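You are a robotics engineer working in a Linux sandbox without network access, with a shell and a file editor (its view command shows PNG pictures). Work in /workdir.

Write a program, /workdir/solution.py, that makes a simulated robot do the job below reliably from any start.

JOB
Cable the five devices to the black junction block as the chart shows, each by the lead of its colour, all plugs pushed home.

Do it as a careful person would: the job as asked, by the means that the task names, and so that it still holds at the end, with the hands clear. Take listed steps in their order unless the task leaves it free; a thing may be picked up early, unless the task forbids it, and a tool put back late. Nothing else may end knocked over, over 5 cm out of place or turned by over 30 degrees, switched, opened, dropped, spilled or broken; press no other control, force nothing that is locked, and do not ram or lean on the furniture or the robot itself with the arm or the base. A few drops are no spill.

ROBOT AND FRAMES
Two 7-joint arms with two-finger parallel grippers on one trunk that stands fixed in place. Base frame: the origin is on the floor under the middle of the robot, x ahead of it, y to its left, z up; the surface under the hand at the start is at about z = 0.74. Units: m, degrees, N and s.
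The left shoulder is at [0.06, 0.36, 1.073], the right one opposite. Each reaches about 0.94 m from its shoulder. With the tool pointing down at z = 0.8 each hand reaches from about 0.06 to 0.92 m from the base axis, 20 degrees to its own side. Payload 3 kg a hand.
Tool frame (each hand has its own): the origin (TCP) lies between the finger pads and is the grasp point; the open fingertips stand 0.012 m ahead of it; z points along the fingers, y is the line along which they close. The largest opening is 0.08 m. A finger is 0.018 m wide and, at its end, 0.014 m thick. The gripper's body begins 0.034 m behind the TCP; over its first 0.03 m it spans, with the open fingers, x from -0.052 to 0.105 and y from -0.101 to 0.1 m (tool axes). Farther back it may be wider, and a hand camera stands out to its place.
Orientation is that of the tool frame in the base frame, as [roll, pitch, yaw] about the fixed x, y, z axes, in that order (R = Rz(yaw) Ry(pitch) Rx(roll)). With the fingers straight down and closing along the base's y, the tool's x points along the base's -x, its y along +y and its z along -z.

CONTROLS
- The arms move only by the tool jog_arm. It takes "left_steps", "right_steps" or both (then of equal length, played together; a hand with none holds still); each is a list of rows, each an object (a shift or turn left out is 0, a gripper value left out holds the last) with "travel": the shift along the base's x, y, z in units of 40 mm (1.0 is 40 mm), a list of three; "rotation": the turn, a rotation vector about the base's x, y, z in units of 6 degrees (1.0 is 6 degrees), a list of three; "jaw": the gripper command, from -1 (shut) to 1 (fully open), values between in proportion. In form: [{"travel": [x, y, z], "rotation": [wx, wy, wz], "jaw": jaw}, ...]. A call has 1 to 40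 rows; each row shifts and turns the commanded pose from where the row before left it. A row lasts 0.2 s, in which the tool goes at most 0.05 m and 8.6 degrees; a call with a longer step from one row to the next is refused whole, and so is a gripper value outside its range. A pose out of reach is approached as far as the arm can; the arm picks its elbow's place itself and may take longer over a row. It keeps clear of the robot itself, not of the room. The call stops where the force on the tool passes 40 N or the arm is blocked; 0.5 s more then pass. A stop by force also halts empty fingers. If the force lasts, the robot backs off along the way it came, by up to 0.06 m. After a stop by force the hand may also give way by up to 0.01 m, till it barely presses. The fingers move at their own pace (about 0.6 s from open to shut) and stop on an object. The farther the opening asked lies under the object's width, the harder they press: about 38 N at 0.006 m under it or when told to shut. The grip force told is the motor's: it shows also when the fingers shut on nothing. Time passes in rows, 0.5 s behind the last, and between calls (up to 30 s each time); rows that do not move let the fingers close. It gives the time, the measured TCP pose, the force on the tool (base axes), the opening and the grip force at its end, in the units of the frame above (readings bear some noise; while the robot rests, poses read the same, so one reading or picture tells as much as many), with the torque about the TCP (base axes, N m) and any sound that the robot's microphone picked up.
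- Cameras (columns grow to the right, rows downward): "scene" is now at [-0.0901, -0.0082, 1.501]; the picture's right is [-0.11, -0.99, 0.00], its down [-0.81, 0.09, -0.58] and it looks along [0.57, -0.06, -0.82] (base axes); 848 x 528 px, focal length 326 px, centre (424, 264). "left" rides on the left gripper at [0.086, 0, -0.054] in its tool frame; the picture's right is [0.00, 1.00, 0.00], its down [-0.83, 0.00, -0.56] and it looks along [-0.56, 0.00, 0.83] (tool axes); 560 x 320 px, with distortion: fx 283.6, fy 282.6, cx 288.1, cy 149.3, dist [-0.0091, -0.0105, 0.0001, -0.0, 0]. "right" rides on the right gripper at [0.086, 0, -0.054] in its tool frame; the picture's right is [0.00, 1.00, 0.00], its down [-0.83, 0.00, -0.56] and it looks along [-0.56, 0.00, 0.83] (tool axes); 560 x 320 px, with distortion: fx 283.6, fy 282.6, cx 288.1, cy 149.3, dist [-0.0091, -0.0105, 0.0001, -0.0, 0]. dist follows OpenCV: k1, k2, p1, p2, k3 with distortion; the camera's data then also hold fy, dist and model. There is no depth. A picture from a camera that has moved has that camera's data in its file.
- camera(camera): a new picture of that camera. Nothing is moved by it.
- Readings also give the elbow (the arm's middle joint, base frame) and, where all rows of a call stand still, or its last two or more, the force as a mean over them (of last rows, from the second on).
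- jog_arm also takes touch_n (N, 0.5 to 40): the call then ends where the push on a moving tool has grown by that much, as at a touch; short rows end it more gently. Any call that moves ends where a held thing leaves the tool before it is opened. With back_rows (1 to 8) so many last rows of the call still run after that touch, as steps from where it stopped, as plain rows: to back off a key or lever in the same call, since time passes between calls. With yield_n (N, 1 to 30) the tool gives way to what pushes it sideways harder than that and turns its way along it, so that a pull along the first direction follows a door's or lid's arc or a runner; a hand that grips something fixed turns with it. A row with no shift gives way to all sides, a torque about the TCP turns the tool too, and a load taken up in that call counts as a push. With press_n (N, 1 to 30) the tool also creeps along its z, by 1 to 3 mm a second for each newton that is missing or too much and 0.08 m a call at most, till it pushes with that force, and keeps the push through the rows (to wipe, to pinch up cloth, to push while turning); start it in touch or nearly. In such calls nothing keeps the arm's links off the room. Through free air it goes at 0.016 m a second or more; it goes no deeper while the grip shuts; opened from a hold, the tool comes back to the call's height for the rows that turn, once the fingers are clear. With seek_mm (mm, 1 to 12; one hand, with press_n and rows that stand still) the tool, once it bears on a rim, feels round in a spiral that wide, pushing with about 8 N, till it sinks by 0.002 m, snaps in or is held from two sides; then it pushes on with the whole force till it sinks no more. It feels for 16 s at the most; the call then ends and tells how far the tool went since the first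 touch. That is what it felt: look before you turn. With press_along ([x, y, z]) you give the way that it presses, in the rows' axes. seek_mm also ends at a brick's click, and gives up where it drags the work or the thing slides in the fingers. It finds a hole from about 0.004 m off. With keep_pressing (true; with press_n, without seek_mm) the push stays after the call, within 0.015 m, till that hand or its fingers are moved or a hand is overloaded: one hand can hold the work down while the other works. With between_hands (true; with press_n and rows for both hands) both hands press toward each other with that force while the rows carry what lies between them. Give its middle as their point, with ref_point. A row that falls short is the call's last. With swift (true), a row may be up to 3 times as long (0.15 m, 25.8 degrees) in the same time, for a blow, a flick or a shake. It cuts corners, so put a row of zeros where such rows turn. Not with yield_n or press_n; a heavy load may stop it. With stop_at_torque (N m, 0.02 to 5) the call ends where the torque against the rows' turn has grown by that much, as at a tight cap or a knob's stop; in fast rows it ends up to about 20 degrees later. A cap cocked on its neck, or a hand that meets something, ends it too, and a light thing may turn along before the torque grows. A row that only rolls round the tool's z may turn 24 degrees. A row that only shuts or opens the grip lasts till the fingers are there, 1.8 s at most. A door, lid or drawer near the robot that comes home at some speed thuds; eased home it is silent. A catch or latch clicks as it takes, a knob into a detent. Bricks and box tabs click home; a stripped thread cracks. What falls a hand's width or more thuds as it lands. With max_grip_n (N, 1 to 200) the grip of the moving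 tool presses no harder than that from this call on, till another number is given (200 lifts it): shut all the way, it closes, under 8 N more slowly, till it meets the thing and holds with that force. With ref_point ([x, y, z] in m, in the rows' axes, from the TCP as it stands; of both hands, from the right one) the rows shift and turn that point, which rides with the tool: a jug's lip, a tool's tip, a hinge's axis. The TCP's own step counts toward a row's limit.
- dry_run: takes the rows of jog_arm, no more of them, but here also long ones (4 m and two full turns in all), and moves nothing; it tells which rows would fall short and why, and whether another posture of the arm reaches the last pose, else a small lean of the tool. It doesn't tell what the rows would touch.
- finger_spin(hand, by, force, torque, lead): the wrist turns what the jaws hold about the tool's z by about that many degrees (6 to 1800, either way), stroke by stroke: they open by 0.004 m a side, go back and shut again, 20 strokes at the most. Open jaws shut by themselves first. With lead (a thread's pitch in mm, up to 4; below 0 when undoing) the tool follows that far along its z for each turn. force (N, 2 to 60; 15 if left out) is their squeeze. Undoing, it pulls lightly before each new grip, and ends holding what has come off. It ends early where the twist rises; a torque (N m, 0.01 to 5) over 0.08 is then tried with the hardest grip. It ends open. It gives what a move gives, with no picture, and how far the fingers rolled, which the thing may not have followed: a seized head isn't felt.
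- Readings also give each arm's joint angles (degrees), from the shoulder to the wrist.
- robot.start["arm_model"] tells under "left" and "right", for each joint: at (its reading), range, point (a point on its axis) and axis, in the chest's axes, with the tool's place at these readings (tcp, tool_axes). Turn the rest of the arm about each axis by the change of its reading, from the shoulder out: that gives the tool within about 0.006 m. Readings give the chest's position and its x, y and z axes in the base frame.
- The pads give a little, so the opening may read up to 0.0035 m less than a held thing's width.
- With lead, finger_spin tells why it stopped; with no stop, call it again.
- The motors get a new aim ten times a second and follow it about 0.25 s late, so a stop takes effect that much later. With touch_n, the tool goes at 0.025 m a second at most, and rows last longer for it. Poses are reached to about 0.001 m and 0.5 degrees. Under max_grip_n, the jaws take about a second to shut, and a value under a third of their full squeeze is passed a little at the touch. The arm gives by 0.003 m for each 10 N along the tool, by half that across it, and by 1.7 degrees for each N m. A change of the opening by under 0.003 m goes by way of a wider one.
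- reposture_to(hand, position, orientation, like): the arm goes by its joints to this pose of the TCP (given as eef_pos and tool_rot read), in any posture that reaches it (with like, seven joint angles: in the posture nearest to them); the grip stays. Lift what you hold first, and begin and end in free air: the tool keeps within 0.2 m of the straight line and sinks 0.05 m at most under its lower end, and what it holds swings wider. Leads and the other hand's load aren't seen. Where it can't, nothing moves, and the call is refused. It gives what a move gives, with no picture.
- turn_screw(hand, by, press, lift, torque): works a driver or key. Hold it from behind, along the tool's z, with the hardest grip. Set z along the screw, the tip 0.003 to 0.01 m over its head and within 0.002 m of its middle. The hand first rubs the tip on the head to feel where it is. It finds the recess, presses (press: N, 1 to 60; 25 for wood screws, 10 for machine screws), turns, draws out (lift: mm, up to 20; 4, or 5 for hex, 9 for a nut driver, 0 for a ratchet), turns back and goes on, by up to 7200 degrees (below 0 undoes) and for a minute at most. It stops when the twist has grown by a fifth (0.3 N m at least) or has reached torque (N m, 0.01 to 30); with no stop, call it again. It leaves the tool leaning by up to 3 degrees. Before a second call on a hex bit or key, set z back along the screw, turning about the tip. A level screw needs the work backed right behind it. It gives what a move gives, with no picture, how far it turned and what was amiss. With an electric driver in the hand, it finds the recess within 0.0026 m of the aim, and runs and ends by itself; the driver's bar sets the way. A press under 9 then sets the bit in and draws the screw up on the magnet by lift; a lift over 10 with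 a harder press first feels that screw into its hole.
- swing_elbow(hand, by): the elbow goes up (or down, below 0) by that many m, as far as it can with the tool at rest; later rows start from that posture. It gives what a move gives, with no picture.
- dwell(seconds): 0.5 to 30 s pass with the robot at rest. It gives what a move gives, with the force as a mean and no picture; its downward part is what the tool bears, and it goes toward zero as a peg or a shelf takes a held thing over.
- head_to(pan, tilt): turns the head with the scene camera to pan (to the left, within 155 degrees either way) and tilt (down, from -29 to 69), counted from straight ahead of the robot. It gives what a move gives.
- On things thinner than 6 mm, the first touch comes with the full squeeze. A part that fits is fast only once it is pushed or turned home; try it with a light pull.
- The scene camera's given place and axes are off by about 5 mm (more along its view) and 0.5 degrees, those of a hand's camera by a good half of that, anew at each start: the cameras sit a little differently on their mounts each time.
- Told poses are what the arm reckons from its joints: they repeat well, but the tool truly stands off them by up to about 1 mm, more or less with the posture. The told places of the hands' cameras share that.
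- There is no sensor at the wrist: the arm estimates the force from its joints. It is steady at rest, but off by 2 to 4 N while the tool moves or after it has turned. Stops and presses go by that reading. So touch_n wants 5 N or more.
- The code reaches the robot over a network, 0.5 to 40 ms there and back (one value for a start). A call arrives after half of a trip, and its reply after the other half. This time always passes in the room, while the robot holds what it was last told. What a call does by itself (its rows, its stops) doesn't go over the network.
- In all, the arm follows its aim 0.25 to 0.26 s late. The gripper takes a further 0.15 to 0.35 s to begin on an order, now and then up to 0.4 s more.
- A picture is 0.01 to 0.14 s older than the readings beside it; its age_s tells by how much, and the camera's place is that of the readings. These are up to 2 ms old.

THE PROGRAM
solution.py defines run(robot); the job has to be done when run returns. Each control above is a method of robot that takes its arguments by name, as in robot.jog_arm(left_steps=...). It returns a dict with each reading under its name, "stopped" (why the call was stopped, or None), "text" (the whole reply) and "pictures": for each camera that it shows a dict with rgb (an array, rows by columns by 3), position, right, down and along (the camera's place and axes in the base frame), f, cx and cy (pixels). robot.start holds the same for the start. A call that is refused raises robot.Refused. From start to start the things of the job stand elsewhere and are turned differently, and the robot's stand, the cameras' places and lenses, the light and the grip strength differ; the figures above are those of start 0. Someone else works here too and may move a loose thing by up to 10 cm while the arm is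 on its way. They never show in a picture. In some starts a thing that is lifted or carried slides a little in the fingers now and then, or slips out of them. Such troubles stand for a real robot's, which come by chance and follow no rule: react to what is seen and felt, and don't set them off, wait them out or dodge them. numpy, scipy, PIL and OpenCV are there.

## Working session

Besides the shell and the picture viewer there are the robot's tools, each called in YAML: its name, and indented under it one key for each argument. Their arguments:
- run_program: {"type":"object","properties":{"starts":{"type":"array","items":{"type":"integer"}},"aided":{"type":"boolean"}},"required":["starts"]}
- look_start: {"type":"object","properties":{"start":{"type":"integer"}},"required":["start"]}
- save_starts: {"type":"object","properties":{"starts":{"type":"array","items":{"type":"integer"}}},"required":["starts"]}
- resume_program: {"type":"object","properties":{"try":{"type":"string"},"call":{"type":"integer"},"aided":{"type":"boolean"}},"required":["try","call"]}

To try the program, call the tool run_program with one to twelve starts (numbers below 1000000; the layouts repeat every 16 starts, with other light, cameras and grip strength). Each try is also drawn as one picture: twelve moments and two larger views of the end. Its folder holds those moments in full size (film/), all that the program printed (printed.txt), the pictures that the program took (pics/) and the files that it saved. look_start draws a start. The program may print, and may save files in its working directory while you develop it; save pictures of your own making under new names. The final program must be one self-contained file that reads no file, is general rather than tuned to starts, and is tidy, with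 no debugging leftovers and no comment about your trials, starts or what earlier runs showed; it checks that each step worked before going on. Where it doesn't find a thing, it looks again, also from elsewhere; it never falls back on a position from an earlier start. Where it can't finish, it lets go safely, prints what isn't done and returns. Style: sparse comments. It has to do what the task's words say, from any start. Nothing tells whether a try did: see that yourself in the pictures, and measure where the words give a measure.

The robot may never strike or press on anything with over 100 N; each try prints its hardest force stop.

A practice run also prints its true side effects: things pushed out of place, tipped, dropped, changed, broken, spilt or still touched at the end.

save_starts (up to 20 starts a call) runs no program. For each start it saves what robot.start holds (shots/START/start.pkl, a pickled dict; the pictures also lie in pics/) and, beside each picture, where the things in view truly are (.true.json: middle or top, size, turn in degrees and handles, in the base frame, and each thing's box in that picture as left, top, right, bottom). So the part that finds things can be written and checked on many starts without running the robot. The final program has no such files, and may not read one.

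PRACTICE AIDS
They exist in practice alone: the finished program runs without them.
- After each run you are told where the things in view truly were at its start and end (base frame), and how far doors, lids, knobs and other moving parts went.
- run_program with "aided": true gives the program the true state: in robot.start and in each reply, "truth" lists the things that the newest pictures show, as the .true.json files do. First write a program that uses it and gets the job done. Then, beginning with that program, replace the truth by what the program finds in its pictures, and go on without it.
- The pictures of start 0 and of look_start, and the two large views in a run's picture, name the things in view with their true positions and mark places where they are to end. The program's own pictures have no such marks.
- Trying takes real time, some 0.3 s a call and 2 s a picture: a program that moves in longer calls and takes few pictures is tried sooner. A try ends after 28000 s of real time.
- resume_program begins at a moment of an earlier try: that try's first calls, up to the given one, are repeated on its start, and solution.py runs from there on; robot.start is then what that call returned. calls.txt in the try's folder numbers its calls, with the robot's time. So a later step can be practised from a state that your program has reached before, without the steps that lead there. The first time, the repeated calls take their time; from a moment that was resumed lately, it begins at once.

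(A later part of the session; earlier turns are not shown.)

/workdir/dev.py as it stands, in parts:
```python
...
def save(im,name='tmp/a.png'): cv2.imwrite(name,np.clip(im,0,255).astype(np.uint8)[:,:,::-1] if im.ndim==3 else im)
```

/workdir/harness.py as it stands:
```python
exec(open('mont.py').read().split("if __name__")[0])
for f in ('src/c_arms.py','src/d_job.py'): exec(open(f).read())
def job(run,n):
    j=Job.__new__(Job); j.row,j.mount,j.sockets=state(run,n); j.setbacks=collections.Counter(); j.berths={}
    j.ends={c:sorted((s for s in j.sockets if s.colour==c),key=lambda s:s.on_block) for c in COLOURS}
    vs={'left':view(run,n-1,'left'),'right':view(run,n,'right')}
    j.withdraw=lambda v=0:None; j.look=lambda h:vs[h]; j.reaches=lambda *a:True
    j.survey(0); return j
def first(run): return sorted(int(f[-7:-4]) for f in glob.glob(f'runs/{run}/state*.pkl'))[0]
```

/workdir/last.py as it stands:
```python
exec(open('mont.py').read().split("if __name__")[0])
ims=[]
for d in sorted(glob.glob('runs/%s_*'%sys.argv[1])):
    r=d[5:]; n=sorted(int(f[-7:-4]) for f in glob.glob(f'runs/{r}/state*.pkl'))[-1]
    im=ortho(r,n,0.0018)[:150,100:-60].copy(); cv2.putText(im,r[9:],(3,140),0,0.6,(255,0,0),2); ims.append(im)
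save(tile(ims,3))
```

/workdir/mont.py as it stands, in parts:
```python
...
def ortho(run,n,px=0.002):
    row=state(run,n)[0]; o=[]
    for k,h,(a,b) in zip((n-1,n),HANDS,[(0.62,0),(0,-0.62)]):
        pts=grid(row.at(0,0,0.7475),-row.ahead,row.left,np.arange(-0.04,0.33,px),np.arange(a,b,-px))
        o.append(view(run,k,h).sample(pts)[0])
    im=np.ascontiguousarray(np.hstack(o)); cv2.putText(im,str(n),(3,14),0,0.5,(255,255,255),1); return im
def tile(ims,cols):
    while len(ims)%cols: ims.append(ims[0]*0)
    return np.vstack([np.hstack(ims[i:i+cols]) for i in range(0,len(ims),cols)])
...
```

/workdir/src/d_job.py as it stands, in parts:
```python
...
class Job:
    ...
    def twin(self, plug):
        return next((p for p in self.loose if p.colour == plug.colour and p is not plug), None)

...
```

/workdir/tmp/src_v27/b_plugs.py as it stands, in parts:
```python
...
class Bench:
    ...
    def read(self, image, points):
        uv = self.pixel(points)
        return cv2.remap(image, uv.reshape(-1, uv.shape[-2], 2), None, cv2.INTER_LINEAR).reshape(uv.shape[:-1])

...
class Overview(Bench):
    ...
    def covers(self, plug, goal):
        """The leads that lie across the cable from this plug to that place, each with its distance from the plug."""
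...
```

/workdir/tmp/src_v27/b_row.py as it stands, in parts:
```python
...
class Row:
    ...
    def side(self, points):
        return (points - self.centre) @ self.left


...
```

```bash
cd /workdir; python stats.py 027; for s in 51 46 37 47 38 41; do ./lg.sh 027_start$s | sed 's/|spot d0\./→/g; s/ u0\./,/g; s/ u-0\./,-/g' | grep -v -E "^v[0-9]+ (\[cf[0-9]+\])?[lr] ..\([-0-9,]+\)>[-0-9]+ \(final[^)]*\) f\.[0-9]+ OK *$" | cut -c1-260; done; python last.py 027
```

```text
('corners', 20, '') {'ok': 4, 'take': 2}
     take 027/41:17 d90 w0.0; 027/51:17 d58 w0.023
('corners', 26, '') {'ok': 1}
('ends', -25, '') {'ok': 6}
('ends', 12, '') {'ok': 22, 'put': 1}
     put 027/42:26 d76
('final', 20, '') {'ok': 109, 'push': 1, 'take': 1}
     take 027/42:51 d240 wNone
     push 027/36:32 d121
('final', 20, 'hi') {'ok': 11, 'push': 1, 'take': 1}
     take 027/38:38 d148 w0.0172
     push 027/37:53 d207
('side', 4, '') {'ok': 46}
('side', 4, 'hi') {'ok': 6}
('side', 24, '') {'ok': 1}
== 027_start51

v9 r bl(128,-219)>-397 (side,-76,4,1.3) →260,-580 l bl(232,301)>-79 (side,95,4,1.0) →260,-050 s.89 s.86 put 
v13 l gr(243,104)>203 (side,95,4,1.0) →235,580 s.82 put 
v16 r ye(31,-333)>-287 (corners,17,20,2.26) →125,-580 l or(58,280)>313 (ends,-9,12,1.65) →125,580 c.91 |move [right] {max_grip_n: 12} SHORT None stopped in row 1 (right hand): the held thing left the tool; the commanded pose is n |take False w 0.023 z0.7548 
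v19 r or(55,-239)>59 (ends,22,20,1.77) →125,-580 l ye(102,182)>13 (ends,2,12,1.63) →125,580 CLOSE-NONE 
v22 r or(56,-239)>59 (ends,22,20,2.57) →125,-580 l ye(102,183)>13 (ends,2,12,1.63) →125,580 CLOSE-NONE 
v25 r or(55,-238)>59 (corners,29,20,3.12) →125,-580 l ye(102,182)>13 (ends,2,12,1.63) →125,580 c.94 e.9 put |climbed left [0.406 0.566 1.071] [-87. -39. 48. 143. 34. 70. -59.] |move [right] {} SHORT None None [(([ 0.404, -0.416, 1.025]), ([ 127., 29., -163., 1
v29 l ye(136,577)>13 (side,92,4,1.0) →190,-050 r ye(109,44)>-287 (side,-87,4,1.0) →190,-580 s.86 s.9 put 
v33 l or(91,-49)>313 (ends,-8,12,1.65) →160,580 r or(121,-576)>59 (side,-88,4,1.0) →160,050 e.9 s.9 put 
v37 l pu(41,129)>105 (corners,-18,20,1.79) →125,-050 r pu(143,-392)>-176 (side,-102,4,1.0) →125,-580 c.89 s.9 put 
v59 l or(170,517)>313 (final,88,20,0.0) f.87 OK |climbed left [0.48 0.399 1.07 ] [ 140. 26. -164. 170. -53. -32. 39.] 
v68 [cf5]r bl(254,-479)>-397 (ends,-6,-25,1.97) e.92 put 
v74 |check_row v80 []
== 027_start46

v9 l gr(262,196)>193 (side,89,4,1.0) →235,580 s.84 put 
v12 l bl(149,348)>-90 (side,81,4,1.0) →235,-050 r bl(227,-180)>-406 (side,-98,4,1.0) →235,-580 s.86 s.9 put 
v16 l ye(140,225)>2 (side,102,4,1.0) →180,-050 r ye(135,-302)>-298 (side,-97,4,1.0) →180,-580 CLOSE-NONE 
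v19 [cf3]r or(84,-403)>48 (ends,-4,12,1.63) →190,050 l or(54,128)>303 (ends,-2,12,1.63) →190,580 e.9 e.89 put 
v23 r pu(31,-217)>-188 (corners,11,20,1.76) →175,-580 l pu(85,312)>95 (ends,7,12,1.64) →175,-050 c.91 e.87 put |climbed left [0.375 0.16 1.07 ] [ 77. -42. -41. 149. -27. 66. 55.] |move [right] {} SHORT None None [(([ 0.364, -0.442, 0.993]), ([ 124., 25., -164.
v27 l ye(140,225)>2 (ends,13,12,1.66) →125,-050 r ye(134,-302)>-298 (side,-97,4,1.0) →125,-580 e.9 s.86 put 
v58 r bl(236,-487)>-406 (final,-92,20,0.0) f.92 OK |from [-18.1 0.4 0.4] 
     ~ [-5.9 0.3 -0.2] F[-0. -1. -1.] w0.0137 None ): the force on the tool changed by as much as was asked; the commanded po 
     ~ [-13.6 0.1 0.2] F[ 1. -0. -1.] w0.0137 None 
     ~ [ 4.3 -0.5 -1.6] F[ 0. -1. -1.] w0.0137 snap ): it sank and bears again, or is held from two sides; the commanded pose 
v61 |check_row v67 []
== 027_start37

v9 [cf10]l gr(276,263)>187 (ends,0,-25,1.95) →235,580 e.87 put 
v12 [cf2]l bl(232,225)>-94 (side,92,4,1.3) →245,-050 r bl(210,-306)>-410 (side,-88,4,1.3) →245,-580 s.84 s.91 put 
v16 l pu(194,144)>90 (side,92,4,1.0) →205,-050 r pu(174,-386)>-191 (side,-82,4,1.0) →205,-580 s.85 s.86 put 
v20 l or(40,239)>297 (corners,-8,20,1.72) →195,580 r or(149,-265)>44 (side,-84,4,1.0) →195,050 c.92 s.9 put 
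v24 r ye(47,-239)>-301 (ends,-7,12,1.64) →150,-580 l ye(156,265)>-2 (side,85,4,1.0) →150,-050 e.89 s.86 put 
v28 l ye(154,-49)>-2 (final,91,20,0.0) f.86 OK |from [-19.3 0.5 0.3] 
     ~ [-11. -0.2 -0.6] F[-3. -1. 0.] w0.0135 None : the force on the tool changed by as much as was asked; the commanded pos 
     ~ [-14.7 0.1 0.3] F[-0. 0. -1.] w0.0135 None 
     ~ [ 0.4 2.1 -4.1] F[-0. -1. -1.] w0.0138 snap : it sank and bears again, or is held from two sides; the commanded pose i 
v31 l pu(208,-51)>90 (final,89,20,0.0) f.83 OK |from [-19.1 -0.4 -0.4] 
     ~ [-11.6 -0.7 -0.1] F[-3. 1. 2.] w0.0138 None : the force on the tool changed by as much as was asked; the commanded pos 
     ~ [-14.3 0.2 0.1] F[0. 2. 2.] w0.0138 None 
     ~ [-1.3 1.9 -1.6] F[1. 0. 0.] w0.0138 snap : it sank and bears again, or is held from two sides; the commanded pose is n 
v37 l bl(247,-55)>-94 (final,89,20,0.0) f.86 OK |from [-19. -0.6 0.2] 
     ~ [-8.9 -0.5 -0.7] F[-3. 1. -2.] w0.0135 None : the force on the tool changed by as much as was asked; the commanded pos 
     ~ [-14.8 0.4 0.7] F[-1. 0. -1.] w0.0135 None 
     ~ [ 1. 1.7 -2.6] F[-2. 0. -1.] w0.0138 snap : it sank and bears again, or is held from two sides; the commanded pose is  
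v40 [cf1]l gr(260,44)>-48 (side,82,4,1.3) s.71 put 
v52 r pu(207,-355)>-191 (final,-94,20,0.3) f.88 |push False [12.7 -0.3 -1.5] w 0.0141 None stopped in row 5 (right hand): it sank and bears again, or is held fro [-115. -35.  |from [-19.3 1.3 0.4] 
     ~ [-17.5 1. -0.3] F[-1. -0. -0.] w0.0138 None ): the force on the tool changed by as much as was asked; the commanded po 
     ~ [-17.5 0.3 0.2] F[-7. 2. -2.] w0.0138 None 
     ~ [-14.2 6.1 -0.6] F[-7. -1. -3.] w0.0138 None 
     ~ [-14. 0.7 1. ] F[-4. 3. -2.] w0.0138 None 
     ~ [12.7 -0.3 -1.5] F[-1. 2. -0.] w0.0141 None ): it sank and bears again, or is held from two sides; the commanded pose  put 
v55 r pu(159,-354)>-191 (side,-148,4,1.24) s.85 put 
v67 |check_row v73 []
== 027_start47

v9 [cf10]l gr(271,237)>175 (ends,-1,-25,1.95) →235,580 e.85 put 
v12 [cf2]l bl(203,141)>-107 (side,88,4,1.0) →235,-050 r bl(213,-394)>-428 (side,-91,4,1.0) →235,-580 s.88 s.9 put 
v16 l or(134,194)>286 (side,90,4,1.0) →180,580 r or(129,-341)>31 (side,-91,4,1.0) →180,050 s.85 s.87 put 
v20 l pu(72,115)>77 (ends,5,12,1.64) →140,-050 r pu(68,-418)>-206 (ends,-2,12,1.63) →140,-580 e.88 e.89 put 
v24 r ye(42,-267)>-317 (corners,5,20,1.73) →185,-580 l ye(48,262)>-15 (ends,-1,12,1.62) →185,-050 c.88 e.89 put |climbed left [0.369 0.174 1.069] [ 77. -46. -42. 151. -30. 68. 57.] |move [right] {} SHORT None None [(([ 0.364, -0.426, 0.991]), ([ 127., 25., -16
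v40 l gr(251,379)>175 (final,101,20,0.0) CLOSE-NONE 
v43 [cf3]r pu(124,-376)>-206 (final,-76,20,0.0) f.88 OK |from [-19.7 -0.3 0.8] 
     ~ [-11.1 0.3 -0.1] F[ 1. -1. -0.] w0.0139 None ): the force on the tool changed by as much as was asked; the commanded p 
     ~ [-15.4 -0.3 -0.1] F[ 0. -1. -1.] w0.0139 None 
     ~ [-1.1 1.8 0.6] F[-1. -1. -1.] w0.0139 snap ): it sank and bears again, or is held from two sides; the commanded pose i 
v49 r ye(213,-468)>-317 (final,-97,20,0.3) f.82 OK |from [-19.2 0.1 0.2] 
     ~ [-11. -0.1 -1. ] F[-3. 0. -1.] w0.0137 None ): the force on the tool changed by as much as was asked; the commanded po 
     ~ [-14.5 -0.9 1.6] F[ 0. 1. -2.] w0.0137 None 
     ~ [-0.9 2.7 -1.4] F[-1. 1. 0.] w0.0137 snap ): it sank and bears again, or is held from two sides; the commanded pose is 
v52 r bl(228,-514)>-428 (final,-94,20,0.0) f.91 OK |from [-20.1 -0.1 0.3] 
     ~ [-11.1 -0.2 -0.5] F[-4. -0. 1.] w0.0139 None ): the force on the tool changed by as much as was asked; the commanded p 
     ~ [-14.6 -0.1 0.8] F[-0. -1. -1.] w0.0139 None 
     ~ [-1.1 3.9 0.3] F[-2. 0. -1.] w0.0141 snap ): it sank and bears again, or is held from two sides; the commanded pose is |climbed right [ 0.49 -0.356 1.07 ] [-43. -29. 29. 171. -42. -32. 40.] 
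v55 l gr(248,375)>175 (final,102,20,0.8) CLOSE-NONE 
v58 [cf4]l gr(249,375)>175 (side,102,4,1.0) CLOSE-NONE 
v61 [cf4]l gr(248,374)>175 (final,102,20,1.6) CLOSE-NONE 
v64 [cf5]l gr(249,375)>175 (side,102,4,1.8) s.83 put 
v73 |check_row v79 []
== 027_start38

v9 l bl(219,344)>-94 (side,93,4,1.0) →260,-050 r bl(230,-186)>-414 (side,-100,4,1.0) →260,-580 s.87 s.91 put 
v13 l gr(253,153)>189 (side,98,4,1.0) →235,580 s.81 put 
v16 l ye(95,202)>-1 (ends,1,12,1.62) →155,-050 r ye(80,-333)>-302 (ends,1,12,1.62) →155,-580 e.9 e.87 put 
v20 l pu(27,112)>91 (corners,-14,26,2.58) →125,-050 r pu(62,-420)>-192 (ends,0,12,1.62) →125,-580 c.87 e.88 put 
v24 r or(20,-273)>45 (corners,4,26,1.96) →125,050 l or(43,263)>299 (ends,2,12,1.63) →125,580 c.9 c.9 put |move [left] {} SHORT None None [(([0.402, 0.448, 1.009]), ([ 124., 22., -163., 157., -118., -33., 80.]))] |climbed left [0.402 0.448 1.009] [ 124. 22. -16
v31 r pu(125,-43)>91 (ends,1,12,1.62) e.86 put 
v37 r ye(148,-49)>-1 (final,81,20,0.3) f.86 |take False w 0.0172 z0.7594 
v40 r ye(145,-46)>-1 (ends,-8,12,1.79) e.87 put 
v58 r pu(154,-335)>-192 (ends,15,12,1.81) e.86 put 
v61 r pu(133,-343)>-192 (final,-76,20,0.0) f.88 OK |from [-19. 0.3 -0.1] 
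     ~ [-13.3 -0.3 -1.1] F[-3. -1. -1.] w0.0137 None ): the force on the tool changed by as much as was asked; the commanded  
     ~ [-14.1 0.4 0.5] F[-0. -1. -1.] w0.0137 None 
     ~ [-3.2 0.9 1.7] F[-0. 0. -0.] w0.0137 snap ): it sank and bears again, or is held from two sides; the commanded pose is 
v64 r ye(171,-457)>-302 (final,-103,20,0.0) f.89 OK |from [-18.7 -1. -0. ] 
     ~ [-14. -0.9 -0.7] F[-1. -0. 2.] w0.0137 None ): the force on the tool changed by as much as was asked; the commanded po 
     ~ [-15.1 0.2 0.5] F[1. 0. 2.] w0.0137 None 
     ~ [-4.2 0.9 1.2] F[-2. -0. 0.] w0.0137 snap ): it sank and bears again, or is held from two sides; the commanded pose is |climbed right [ 0.488 -0.351 1.07 ] [-42. -29. 29. 171. -42. -33. 41.] 
v67 r bl(268,-499)>-414 (final,-100,20,0.0) s.9 put 
v70 [cf1]r bl(184,-513)>-414 (final,-80,20,0.0) f.91 OK |from [-19. 0.5 1.3] 
     ~ [-13.9 0.1 -0.4] F[-2. -2. 1.] w0.0137 None ): the force on the tool changed by as much as was asked; the commanded po 
     ~ [-13.9 0.2 1.4] F[-3. -0. 0.] w0.0137 None 
     ~ [-3.8 2.4 2. ] F[-2. -0. 1.] w0.0137 snap ): it sank and bears again, or is held from two sides; the commanded pose is |move [right] {} SHORT None None [(([ 0.482, -0.446, 1.06 ]), ([ 130., 21., -164., 163., -68., -33., 46.]))] |climbed right [ 0.482 -0
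v73 |check_row v79 []
== 027_start41

v9 r bl(236,-311)>-414 (side,-100,4,1.3) →235,-580 s.86 put 
v12 [cf2]l pu(134,259)>87 (side,87,24,1.2) →130,-050 r pu(161,-273)>-195 (side,-93,4,1.0) →130,-580 c.8 CLOSE-NONE 
v16 [cf5]r or(32,-217)>41 (corners,10,20,1.71) →195,050 l or(90,298)>295 (ends,-9,12,1.65) →195,580 c.92 |take False w 0.0 z0.7551 
v19 r bl(235,-579)>-414 (side,-91,4,1.24) →125,-580 l bl(224,-48)>-97 (side,91,4,1.0) →125,-050 s.9 s.85 put 
v23 l gr(279,101)>184 (side,83,4,1.0) →235,580 s.79 put 
v26 r pu(161,-272)>-195 (ends,-3,12,1.63) →215,-580 l pu(133,259)>87 (side,86,4,1.0) →215,-050 e.85 s.81 put 
v30 l or(86,310)>295 (ends,-5,12,1.64) →125,580 e.9 put 
v33 r or(48,51)>41 (ends,19,20,1.76) →135,050 l or(125,578)>295 (side,91,4,1.0) →135,580 e.92 s.85 put 
v37 l ye(41,148)>-5 (corners,-23,26,2.0) →175,-050 r ye(78,-381)>-305 (ends,0,12,1.62) →175,-580 c.87 e.9 put 
v44 l or(132,52)>41 (final,-90,20,0.0) f.91 OK |move [left] {} SHORT None None [(([0.478, 0.129, 1.02 ]), ([ 65., 1., -14., 139., 105., -33., -65.]))] |climbed left [0.478 0.129 1.02 ] [ 65. 1. -14. 139. 105. -33. -65.] 
v62 r pu(211,-364)>-195 (corners,9,20,1.72) c.9 put 
v74 |check_row v80 []
```

View /workdir/tmp/a.png

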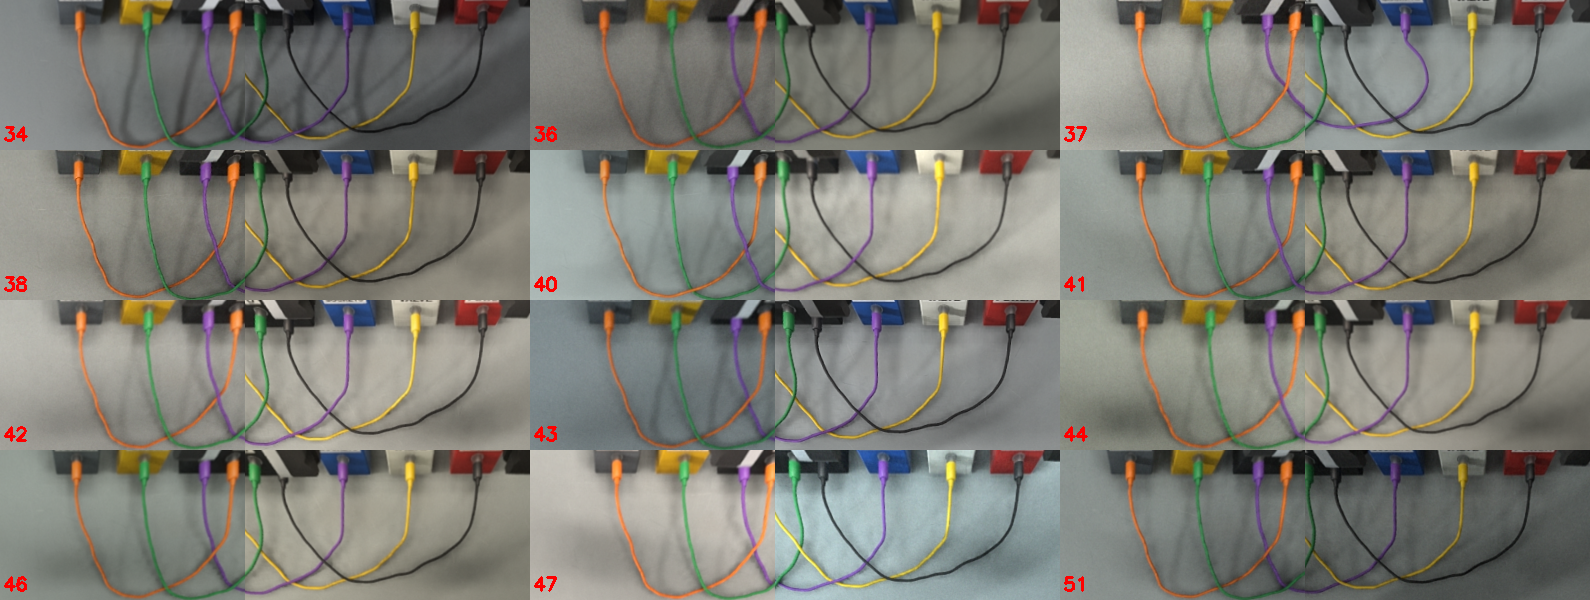

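```bash
cd /workdir; cat > lg2.sh <<'E'
#!/bin/bash
for s in "$@"; do ./lg.sh $s | sed 's/|spot d0\./→/g; s/ u0\./,/g; s/ u-0\./,-/g; s/|from \[.*//; s/|climbed [a-z]* \[[^]]*\] \[[^]]*\]//g' | grep -v "^ *~" | grep -v -E "^v[0-9]+ (\[cf[0-9]+\])?[lr] ..\([-0-9,]+\)>[-0-9]+ \(final[^)]*\) f\.[0-9]+ OK *$" | grep -v "check_row v[0-9]* \[\]" | grep -v '^$' | cut -c1-${W:-230}; done
E
chmod +x lg2.sh; ./lg2.sh 027_start{44,40,42,34,43,36}; echo; grep -h -B3 "close v[0-9]* None" runs/027_start*/log.txt | grep -v survey | cut -c1-230 | head -70
```

```text
== 027_start44
v9 l gr(250,122)>184 (side,91,4,1.0) →235,580 s.82 put 
v12 l pu(221,73)>86 (side,105,4,1.44) →235,-050 r pu(126,-449)>-194 (side,-85,4,1.0) →235,-580 s.75 s.88 put 
v16 l bl(214,167)>-96 (side,96,4,1.12) →180,-050 r bl(162,-361)>-414 (side,-84,4,1.0) →180,-580 s.87 s.91 put 
v20 l or(152,258)>294 (side,95,4,1.0) →170,580 s.85 put 
v23 r or(98,49)>41 (ends,17,12,1.68) →185,050 l or(173,577)>294 (side,90,4,1.24) →185,580 e.88 s.81 put 
v27 r ye(84,-141)>-304 (ends,12,12,1.66) →125,-580 l ye(90,386)>-5 (side,83,4,1.14) →125,-050 e.88 s.84 put 
== 027_start40
v9 l gr(276,144)>195 (side,93,4,1.0) →235,580 s.79 put 
v12 l gr(237,582)>195 (side,91,4,1.24) →195,580 r gr(229,49)>-41 (side,-92,4,1.0) →195,050 s.81 s.84 put 
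v16 l pu(240,175)>97 (side,93,4,1.0) →235,-050 r pu(185,-359)>-185 (side,-84,4,1.0) →235,-580 s.83 s.9 put 
v20 r or(79,-204)>51 (ends,-1,12,1.62) →240,050 l or(102,328)>305 (side,91,4,1.0) →240,580 e.89 s.85 put   
v24 r bl(35,-281)>-407 (corners,16,20,1.71) →165,-580 l bl(158,236)>-87 (side,96,4,1.0) →165,-050 c.88 s.87 put 
v28 r ye(23,-200)>-296 (corners,14,26,1.9) →125,-580 l ye(36,335)>5 (corners,-14,20,1.7) →125,-050 c.82 c.91 put   
v56 [cf1]l gr(243,382)>195 (ends,9,-25,1.98) e.88 put 
v62 [cf5]l or(266,443)>305 (ends,-1,-25,1.95) e.9 put 
== 027_start42
v9 [cf10]l gr(253,207)>183 (ends,1,-25,1.95) →235,580 e.85 put 
v12 [cf2]l pu(160,152)>85 (side,86,4,1.3) →210,-050 r pu(201,-381)>-197 (side,-94,4,1.0) →210,-580 s.82 s.88 put 
v16 l bl(131,261)>-99 (side,82,4,1.0) →155,-050 r bl(154,-272)>-416 (side,-92,4,1.0) →155,-580 s.86 s.91 put 
v20 l or(46,116)>293 (ends,-4,12,1.63) →125,580 r or(54,-416)>39 (ends,1,12,1.62) →125,050 e.84 e.9 put 
v24 l ye(28,219)>-7 (corners,-6,20,1.75) →125,-050 r ye(76,-311)>-308 (ends,-2,12,1.63) →125,-580 c.9 e.86 |put False d0.038,226 d0.078,-322 
v28 r ye(79,-309)>-308 (corners,9,20,1.72) →125,-580 c.88 put |move [right] {} SHORT None None [(([ 0.401, -0.391, 1.031]), ([ 131., 33., -163., 164., -110., -33., 81.]))]  
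v31 r ye(126,-575)>-308 (corners,12,20,1.95) →125,-580 l ye(48,-45)>-7 (ends,-9,20,1.73) →125,-050 c.92 e.88 put 
v41 l ye(124,-42)>-7 (corners,-15,20,1.85) e.9 put 
v44 l bl(153,-50)>-99 (side,91,4,1.44) f.83 OK 
v50 r gr(240,47)>-54 (final,-90,20,0.0) f.88 |move [right] {} SHORT None None [(([0.316, 0.156, 0.855]), ([-48., -79., 97., 112., 77., 81., 112.]))] |move [right] {} SHORT None None [(([0.316, 0.157, 0.854]), ([-48., -79., 97., 11
v53 l gr(241,47)>-54 (side,90,4,1.3) s.73 put 
v65 r pu(167,-352)>-197 (ends,5,12,1.64) c.81 put 
== 027_start34
v10 l gr(242,142)>186 (side,92,4,1.0) →235,580 s.77 put 
v13 l pu(175,244)>88 (side,91,4,1.0) →205,-050 r pu(165,-291)>-195 (side,-88,4,1.0) →205,-580 s.78 s.89 put 
v17 r bl(109,-304)>-414 (ends,0,12,1.62) →150,-580 l bl(113,231)>-97 (side,91,4,1.0) →150,-050 e.7 s.85 put 
v21 l ye(56,158)>-5 (ends,-6,12,1.64) →125,-050 r ye(96,-374)>-305 (ends,-5,12,1.64) →125,-580 e.87 e.92 put 
v25 r or(46,-202)>42 (ends,3,12,1.63) →135,050 l or(87,329)>296 (ends,2,12,1.63) →135,580 e.88 e.9 put 
v29 r pu(203,-580)>-195 (side,-89,4,1.24) →235,-580 l pu(203,-44)>88 (side,91,4,1.14) →235,-050 s.87 s.78 put 
v33 l pu(233,-45)>88 (side,91,4,1.29) →210,-050 r pu(232,-580)>-195 (side,-90,4,1.23) →210,-580 s.78 s.89 put 
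v37 r pu(203,-583)>-195 (side,-92,4,1.32) →245,-580 l pu(207,-46)>88 (side,90,4,1.25) →245,-050 s.87 s.8 put 
v47 r ye(124,-48)>-5 (ends,0,12,1.76) e.91 put 
== 027_start43
v9 l gr(269,146)>189 (side,93,4,1.0) →235,580 s.81 put 
v12 l bl(213,254)>-94 (side,91,4,1.3) →235,-050 r bl(203,-278)>-412 (side,-89,4,1.0) →235,-580 s.81 s.9 put 
v16 l or(114,324)>299 (side,83,4,1.0) →195,580 r or(138,-204)>44 (side,-77,4,1.0) →195,050 s.82 s.87 put 
v20 r ye(90,-239)>-302 (ends,2,12,1.63) →165,-580 l ye(165,286)>-2 (side,91,4,1.3) →165,-050 e.93 s.83 put 
v24 l pu(56,219)>91 (ends,1,12,1.62) →125,-050 r pu(52,-315)>-192 (ends,0,12,1.62) →125,-580 e.86 e.88 put 
v34 r ye(161,-47)>-2 (ends,-8,12,1.65) e.92 put 
== 027_start36
v9 l gr(270,201)>198 (side,91,4,1.0) →235,580 s.79 put 
v12 l bl(178,218)>-84 (side,87,4,1.0) →235,-050 r bl(206,-311)>-401 (side,-93,4,1.0) →235,-580 s.84 s.92 put 
v16 l pu(65,285)>100 (ends,-19,12,1.68) →180,-050 r pu(169,-223)>-182 (side,-89,4,1.0) →180,-580 e.85 s.89 put 
v20 [cf1]r ye(78,-259)>-292 (ends,3,12,1.63) →125,-580 l ye(118,269)>8 (side,87,4,1.0) →125,-050 e.87 s.82 put 
v24 l or(97,360)>308 (ends,-2,12,1.63) →145,580 r or(47,-168)>54 (ends,0,12,1.62) →145,050 e.9 e.86 put 
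v31 l ye(121,-54)>8 (final,90,20,0.0) f.83 |push False [-6.7 4.7 5.6] w 0.0136 None None [ 54. 40. -23. 117. 14. 10. 24.] 
v52 r pu(197,-341)>-182 (ends,0,12,1.62) e.8 |move [right] {step: 0.03} SHORT None stopped in row 5 (right hand): the held thing left the tool; the commanded pose is now t put 

    cannot follow [('left', array([0.419, 0.275, 0.753]), 87), ('right', array([ 0.393, -0.217,  0.754]), -92)] left hand would fall short: row 7 (row 7: the arm would meet the other arm; short by 0.058 m and 0.0 degrees; no clear
    cannot follow [('left', array([0.419, 0.275, 0.753]), 87), ('right', array([ 0.393, -0.217,  0.756]), -92)] left hand would fall short: row 7 (row 7: the arm would meet the other arm; short by 0.069 m and 0.0 degrees; no clear
    cannot follow [('left', array([0.419, 0.275, 0.753]), 87), ('right', array([ 0.394, -0.177,  0.754]), -92)] left hand would fall short: row 7 (row 7: the arm would meet the other arm; short by 0.03 m and 0.0 degrees; no clear 
  close v14 None
--
    cannot follow [('left', array([0.417, 0.274, 0.754]), 102), ('right', array([ 0.418, -0.255,  0.754]), -97)] left hand would fall short: row 7 (row 7: the arm would meet the other arm; short by 0.031 m and 1.0 degrees; another
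    cannot follow [('left', array([0.417, 0.274, 0.756]), 102), ('right', array([ 0.418, -0.255,  0.754]), -97)] left hand would fall short: row 6 (row 6: the arm would meet the other arm; short by 0.044 m and 2.0 degrees; no clea
    cannot follow [('left', array([0.425, 0.235, 0.754]), 102), ('right', array([ 0.418, -0.255,  0.754]), -97)] left hand would fall short: row 7, 8, 9 (row 7: the arm would meet the other arm; short by 0.059 m and 3.0 degrees; n
  close v17 None
--
    cannot follow [('left', array([0.304, 0.439, 0.756]), 101)] left hand would fall short: row 1 (row 1: joint 4 at its end (1 is at the shoulder); short by 0.005 m and 0.0 degrees; another posture of the arm reaches the last pos
    cannot follow [('left', array([0.303, 0.442, 0.754]), 101)] left hand would fall short: row 1 (row 1: joint 4 at its end (1 is at the shoulder); short by 0.005 m and 0.0 degrees; another posture of the arm reaches the last pos
    cannot follow [('left', array([0.303, 0.442, 0.756]), 101)] left hand would fall short: row 1 (row 1: joint 4 at its end (1 is at the shoulder); short by 0.005 m and 0.0 degrees; another posture of the arm reaches the last pos
  close v41 None
--
    cannot follow [('left', array([0.304, 0.439, 0.754]), 102)] left hand would fall short: row 1 (row 1: joint 4 at its end (1 is at the shoulder); short by 0.004 m and 0.0 degrees; another posture of the arm reaches the last pos
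    cannot follow [('left', array([0.304, 0.439, 0.756]), 102)] left hand would fall short: row 1 (row 1: joint 4 at its end (1 is at the shoulder); short by 0.004 m and 0.0 degrees; another posture of the arm reaches the last pos
    cannot follow [('left', array([0.312, 0.4  , 0.754]), 102)] left hand would fall short: row 1 (row 1: joint 4 at its end (1 is at the shoulder); short by 0.004 m and 0.0 degrees; another posture of the arm reaches the last pos
  close v56 None
--
    cannot follow [('left', array([0.304, 0.439, 0.756]), 102)] left hand would fall short: row 1 (row 1: joint 4 at its end (1 is at the shoulder); short by 0.005 m and 0.0 degrees; another posture of the arm reaches the last pos
    cannot follow [('left', array([0.305, 0.436, 0.756]), 102)] left hand would fall short: row 1 (row 1: joint 4 at its end (1 is at the shoulder); short by 0.005 m and 0.0 degrees; another posture of the arm reaches the last pos
    cannot follow [('left', array([0.312, 0.4  , 0.754]), 102)] left hand would fall short: row 1 (row 1: joint 4 at its end (1 is at the shoulder); short by 0.005 m and 0.0 degrees; another posture of the arm reaches the last pos
  close v59 None
--
    cannot follow [('left', array([0.305, 0.438, 0.754]), 102)] left hand would fall short: row 1 (row 1: joint 4 at its end (1 is at the shoulder); short by 0.003 m and 0.0 degrees; another posture of the arm reaches the last pos
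    cannot follow [('left', array([0.305, 0.438, 0.756]), 102)] left hand would fall short: row 1 (row 1: joint 4 at its end (1 is at the shoulder); short by 0.003 m and 0.0 degrees; another posture of the arm reaches the last pos
    cannot follow [('left', array([0.313, 0.399, 0.754]), 102)] left hand would fall short: row 1 (row 1: joint 4 at its end (1 is at the shoulder); short by 0.003 m and 0.0 degrees; another posture of the arm reaches the last pos
  close v62 None
--
  spot d0.125 u-0.580
  choose ('left', 'yellow', 'd0.102 u0.182', 'to 0.013', ('ends', 2, 12, 1.63))
  spot d0.125 u0.580
  close v20 None
--
  spot d0.125 u-0.580
  choose ('left', 'yellow', 'd0.102 u0.183', 'to 0.013', ('ends', 2, 12, 1.63))
  spot d0.125 u0.580
  close v23 None
```

```bash
cd /workdir; cat > tmp/cov.py <<'E'
exec(open('harness.py').read())
ims=[]
for a in sys.argv[1:]:
    run,_,n=a.partition(':'); j=job(run,int(n))
    pairs = {p.colour: (p, j.twin(p)) for p in j.loose if j.twin(p) and j.row.side(p.pos) > j.row.side(j.twin(p).pos)}
    print(a,{c:{k:round(float(v),3) for k,v in j.overview.covers(l,r.pos).items()} for c,(l,r) in pairs.items()})
    ims.append(ortho(run,int(n),0.0016))
save(tile(ims,2))
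E
python tmp/cov.py 027_start34:29 027_start34:33 027_start34:37 027_start40:12 027_start41:19 026_start35:19 027_start51:19 027_start44:20; grep -h "other arm" runs/027_start*/log.txt | cut -c1-260
```

```text
027_start34:29 {'orange': {}, 'yellow': {}, 'green': {}, 'purple': {}, 'black': {'purple': 0.001}}
027_start34:33 {'orange': {}, 'yellow': {}, 'green': {}, 'purple': {}, 'black': {'purple': 0.0}}
027_start34:37 {'orange': {}, 'yellow': {}, 'green': {}, 'purple': {}, 'black': {'purple': 0.001}}
027_start40:12 {'orange': {}, 'yellow': {}, 'green': {}, 'purple': {'green': 0.08}, 'black': {'orange': 0.308}}
027_start41:19 {'orange': {}, 'yellow': {'orange': 0.082}, 'green': {'black': 0.351}, 'purple': {}, 'black': {}}
026_start35:19 {'orange': {'yellow': 0.177}, 'yellow': {'orange': 0.184, 'purple': 0.277}, 'green': {}, 'purple': {'yellow': 0.206, 'orange': 0.294}, 'black': {}}
027_start51:19 {'orange': {'yellow': 0.176}, 'yellow': {'orange': 0.178}, 'green': {}, 'purple': {'yellow': 0.208, 'orange': 0.289}, 'black': {}}
027_start44:20 {'orange': {}, 'yellow': {'orange': 0.347}, 'green': {}, 'purple': {}, 'black': {}}
    cannot follow [('left', array([0.422, 0.314, 0.754]), 87), ('right', array([ 0.392, -0.217,  0.754]), -93)] left hand would fall short: row 8, 9 (row 8: the arm would meet the other arm; short by 0.011 m and 0.0 degrees; another posture of the arm reaches 
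    cannot follow [('left', array([0.422, 0.314, 0.754]), 87), ('right', array([ 0.392, -0.217,  0.756]), -93)] left hand would fall short: row 8, 9 (row 8: the arm would meet the other arm; short by 0.039 m and 0.0 degrees; another posture of the arm reaches 
    cannot follow [('left', array([0.422, 0.314, 0.754]), 87), ('right', array([ 0.392, -0.217,  0.754]), -93)] left hand would fall short: row 7, 8 (row 7: the arm would meet the other arm; short by 0.012 m and 0.0 degrees; another posture of the arm reaches 
    cannot follow [('left', array([0.422, 0.314, 0.756]), 87), ('right', array([ 0.392, -0.217,  0.754]), -93)] left hand would fall short: row 6 (row 6: the arm would meet the other arm; short by 0.02 m and 0.0 degrees; no clear posture reaches the last pose 
    cannot follow [('left', array([0.419, 0.275, 0.753]), 87), ('right', array([ 0.393, -0.217,  0.754]), -92)] left hand would fall short: row 7 (row 7: the arm would meet the other arm; short by 0.058 m and 0.0 degrees; no clear posture reaches the last pose
    cannot follow [('left', array([0.419, 0.275, 0.753]), 87), ('right', array([ 0.393, -0.217,  0.756]), -92)] left hand would fall short: row 7 (row 7: the arm would meet the other arm; short by 0.069 m and 0.0 degrees; no clear posture reaches the last pose
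    cannot follow [('left', array([0.419, 0.275, 0.753]), 87), ('right', array([ 0.394, -0.177,  0.754]), -92)] left hand would fall short: row 7 (row 7: the arm would meet the other arm; short by 0.03 m and 0.0 degrees; no clear posture reaches the last pose 
    cannot follow [('left', array([0.417, 0.274, 0.754]), 102), ('right', array([ 0.418, -0.255,  0.754]), -97)] left hand would fall short: row 7 (row 7: the arm would meet the other arm; short by 0.031 m and 1.0 degrees; another posture of the arm reaches th
    cannot follow [('left', array([0.417, 0.274, 0.756]), 102), ('right', array([ 0.418, -0.255,  0.754]), -97)] left hand would fall short: row 6 (row 6: the arm would meet the other arm; short by 0.044 m and 2.0 degrees; no clear posture reaches the last pos
    cannot follow [('left', array([0.425, 0.235, 0.754]), 102), ('right', array([ 0.418, -0.255,  0.754]), -97)] left hand would fall short: row 7, 8, 9 (row 7: the arm would meet the other arm; short by 0.059 m and 3.0 degrees; no clear posture reaches the la
```

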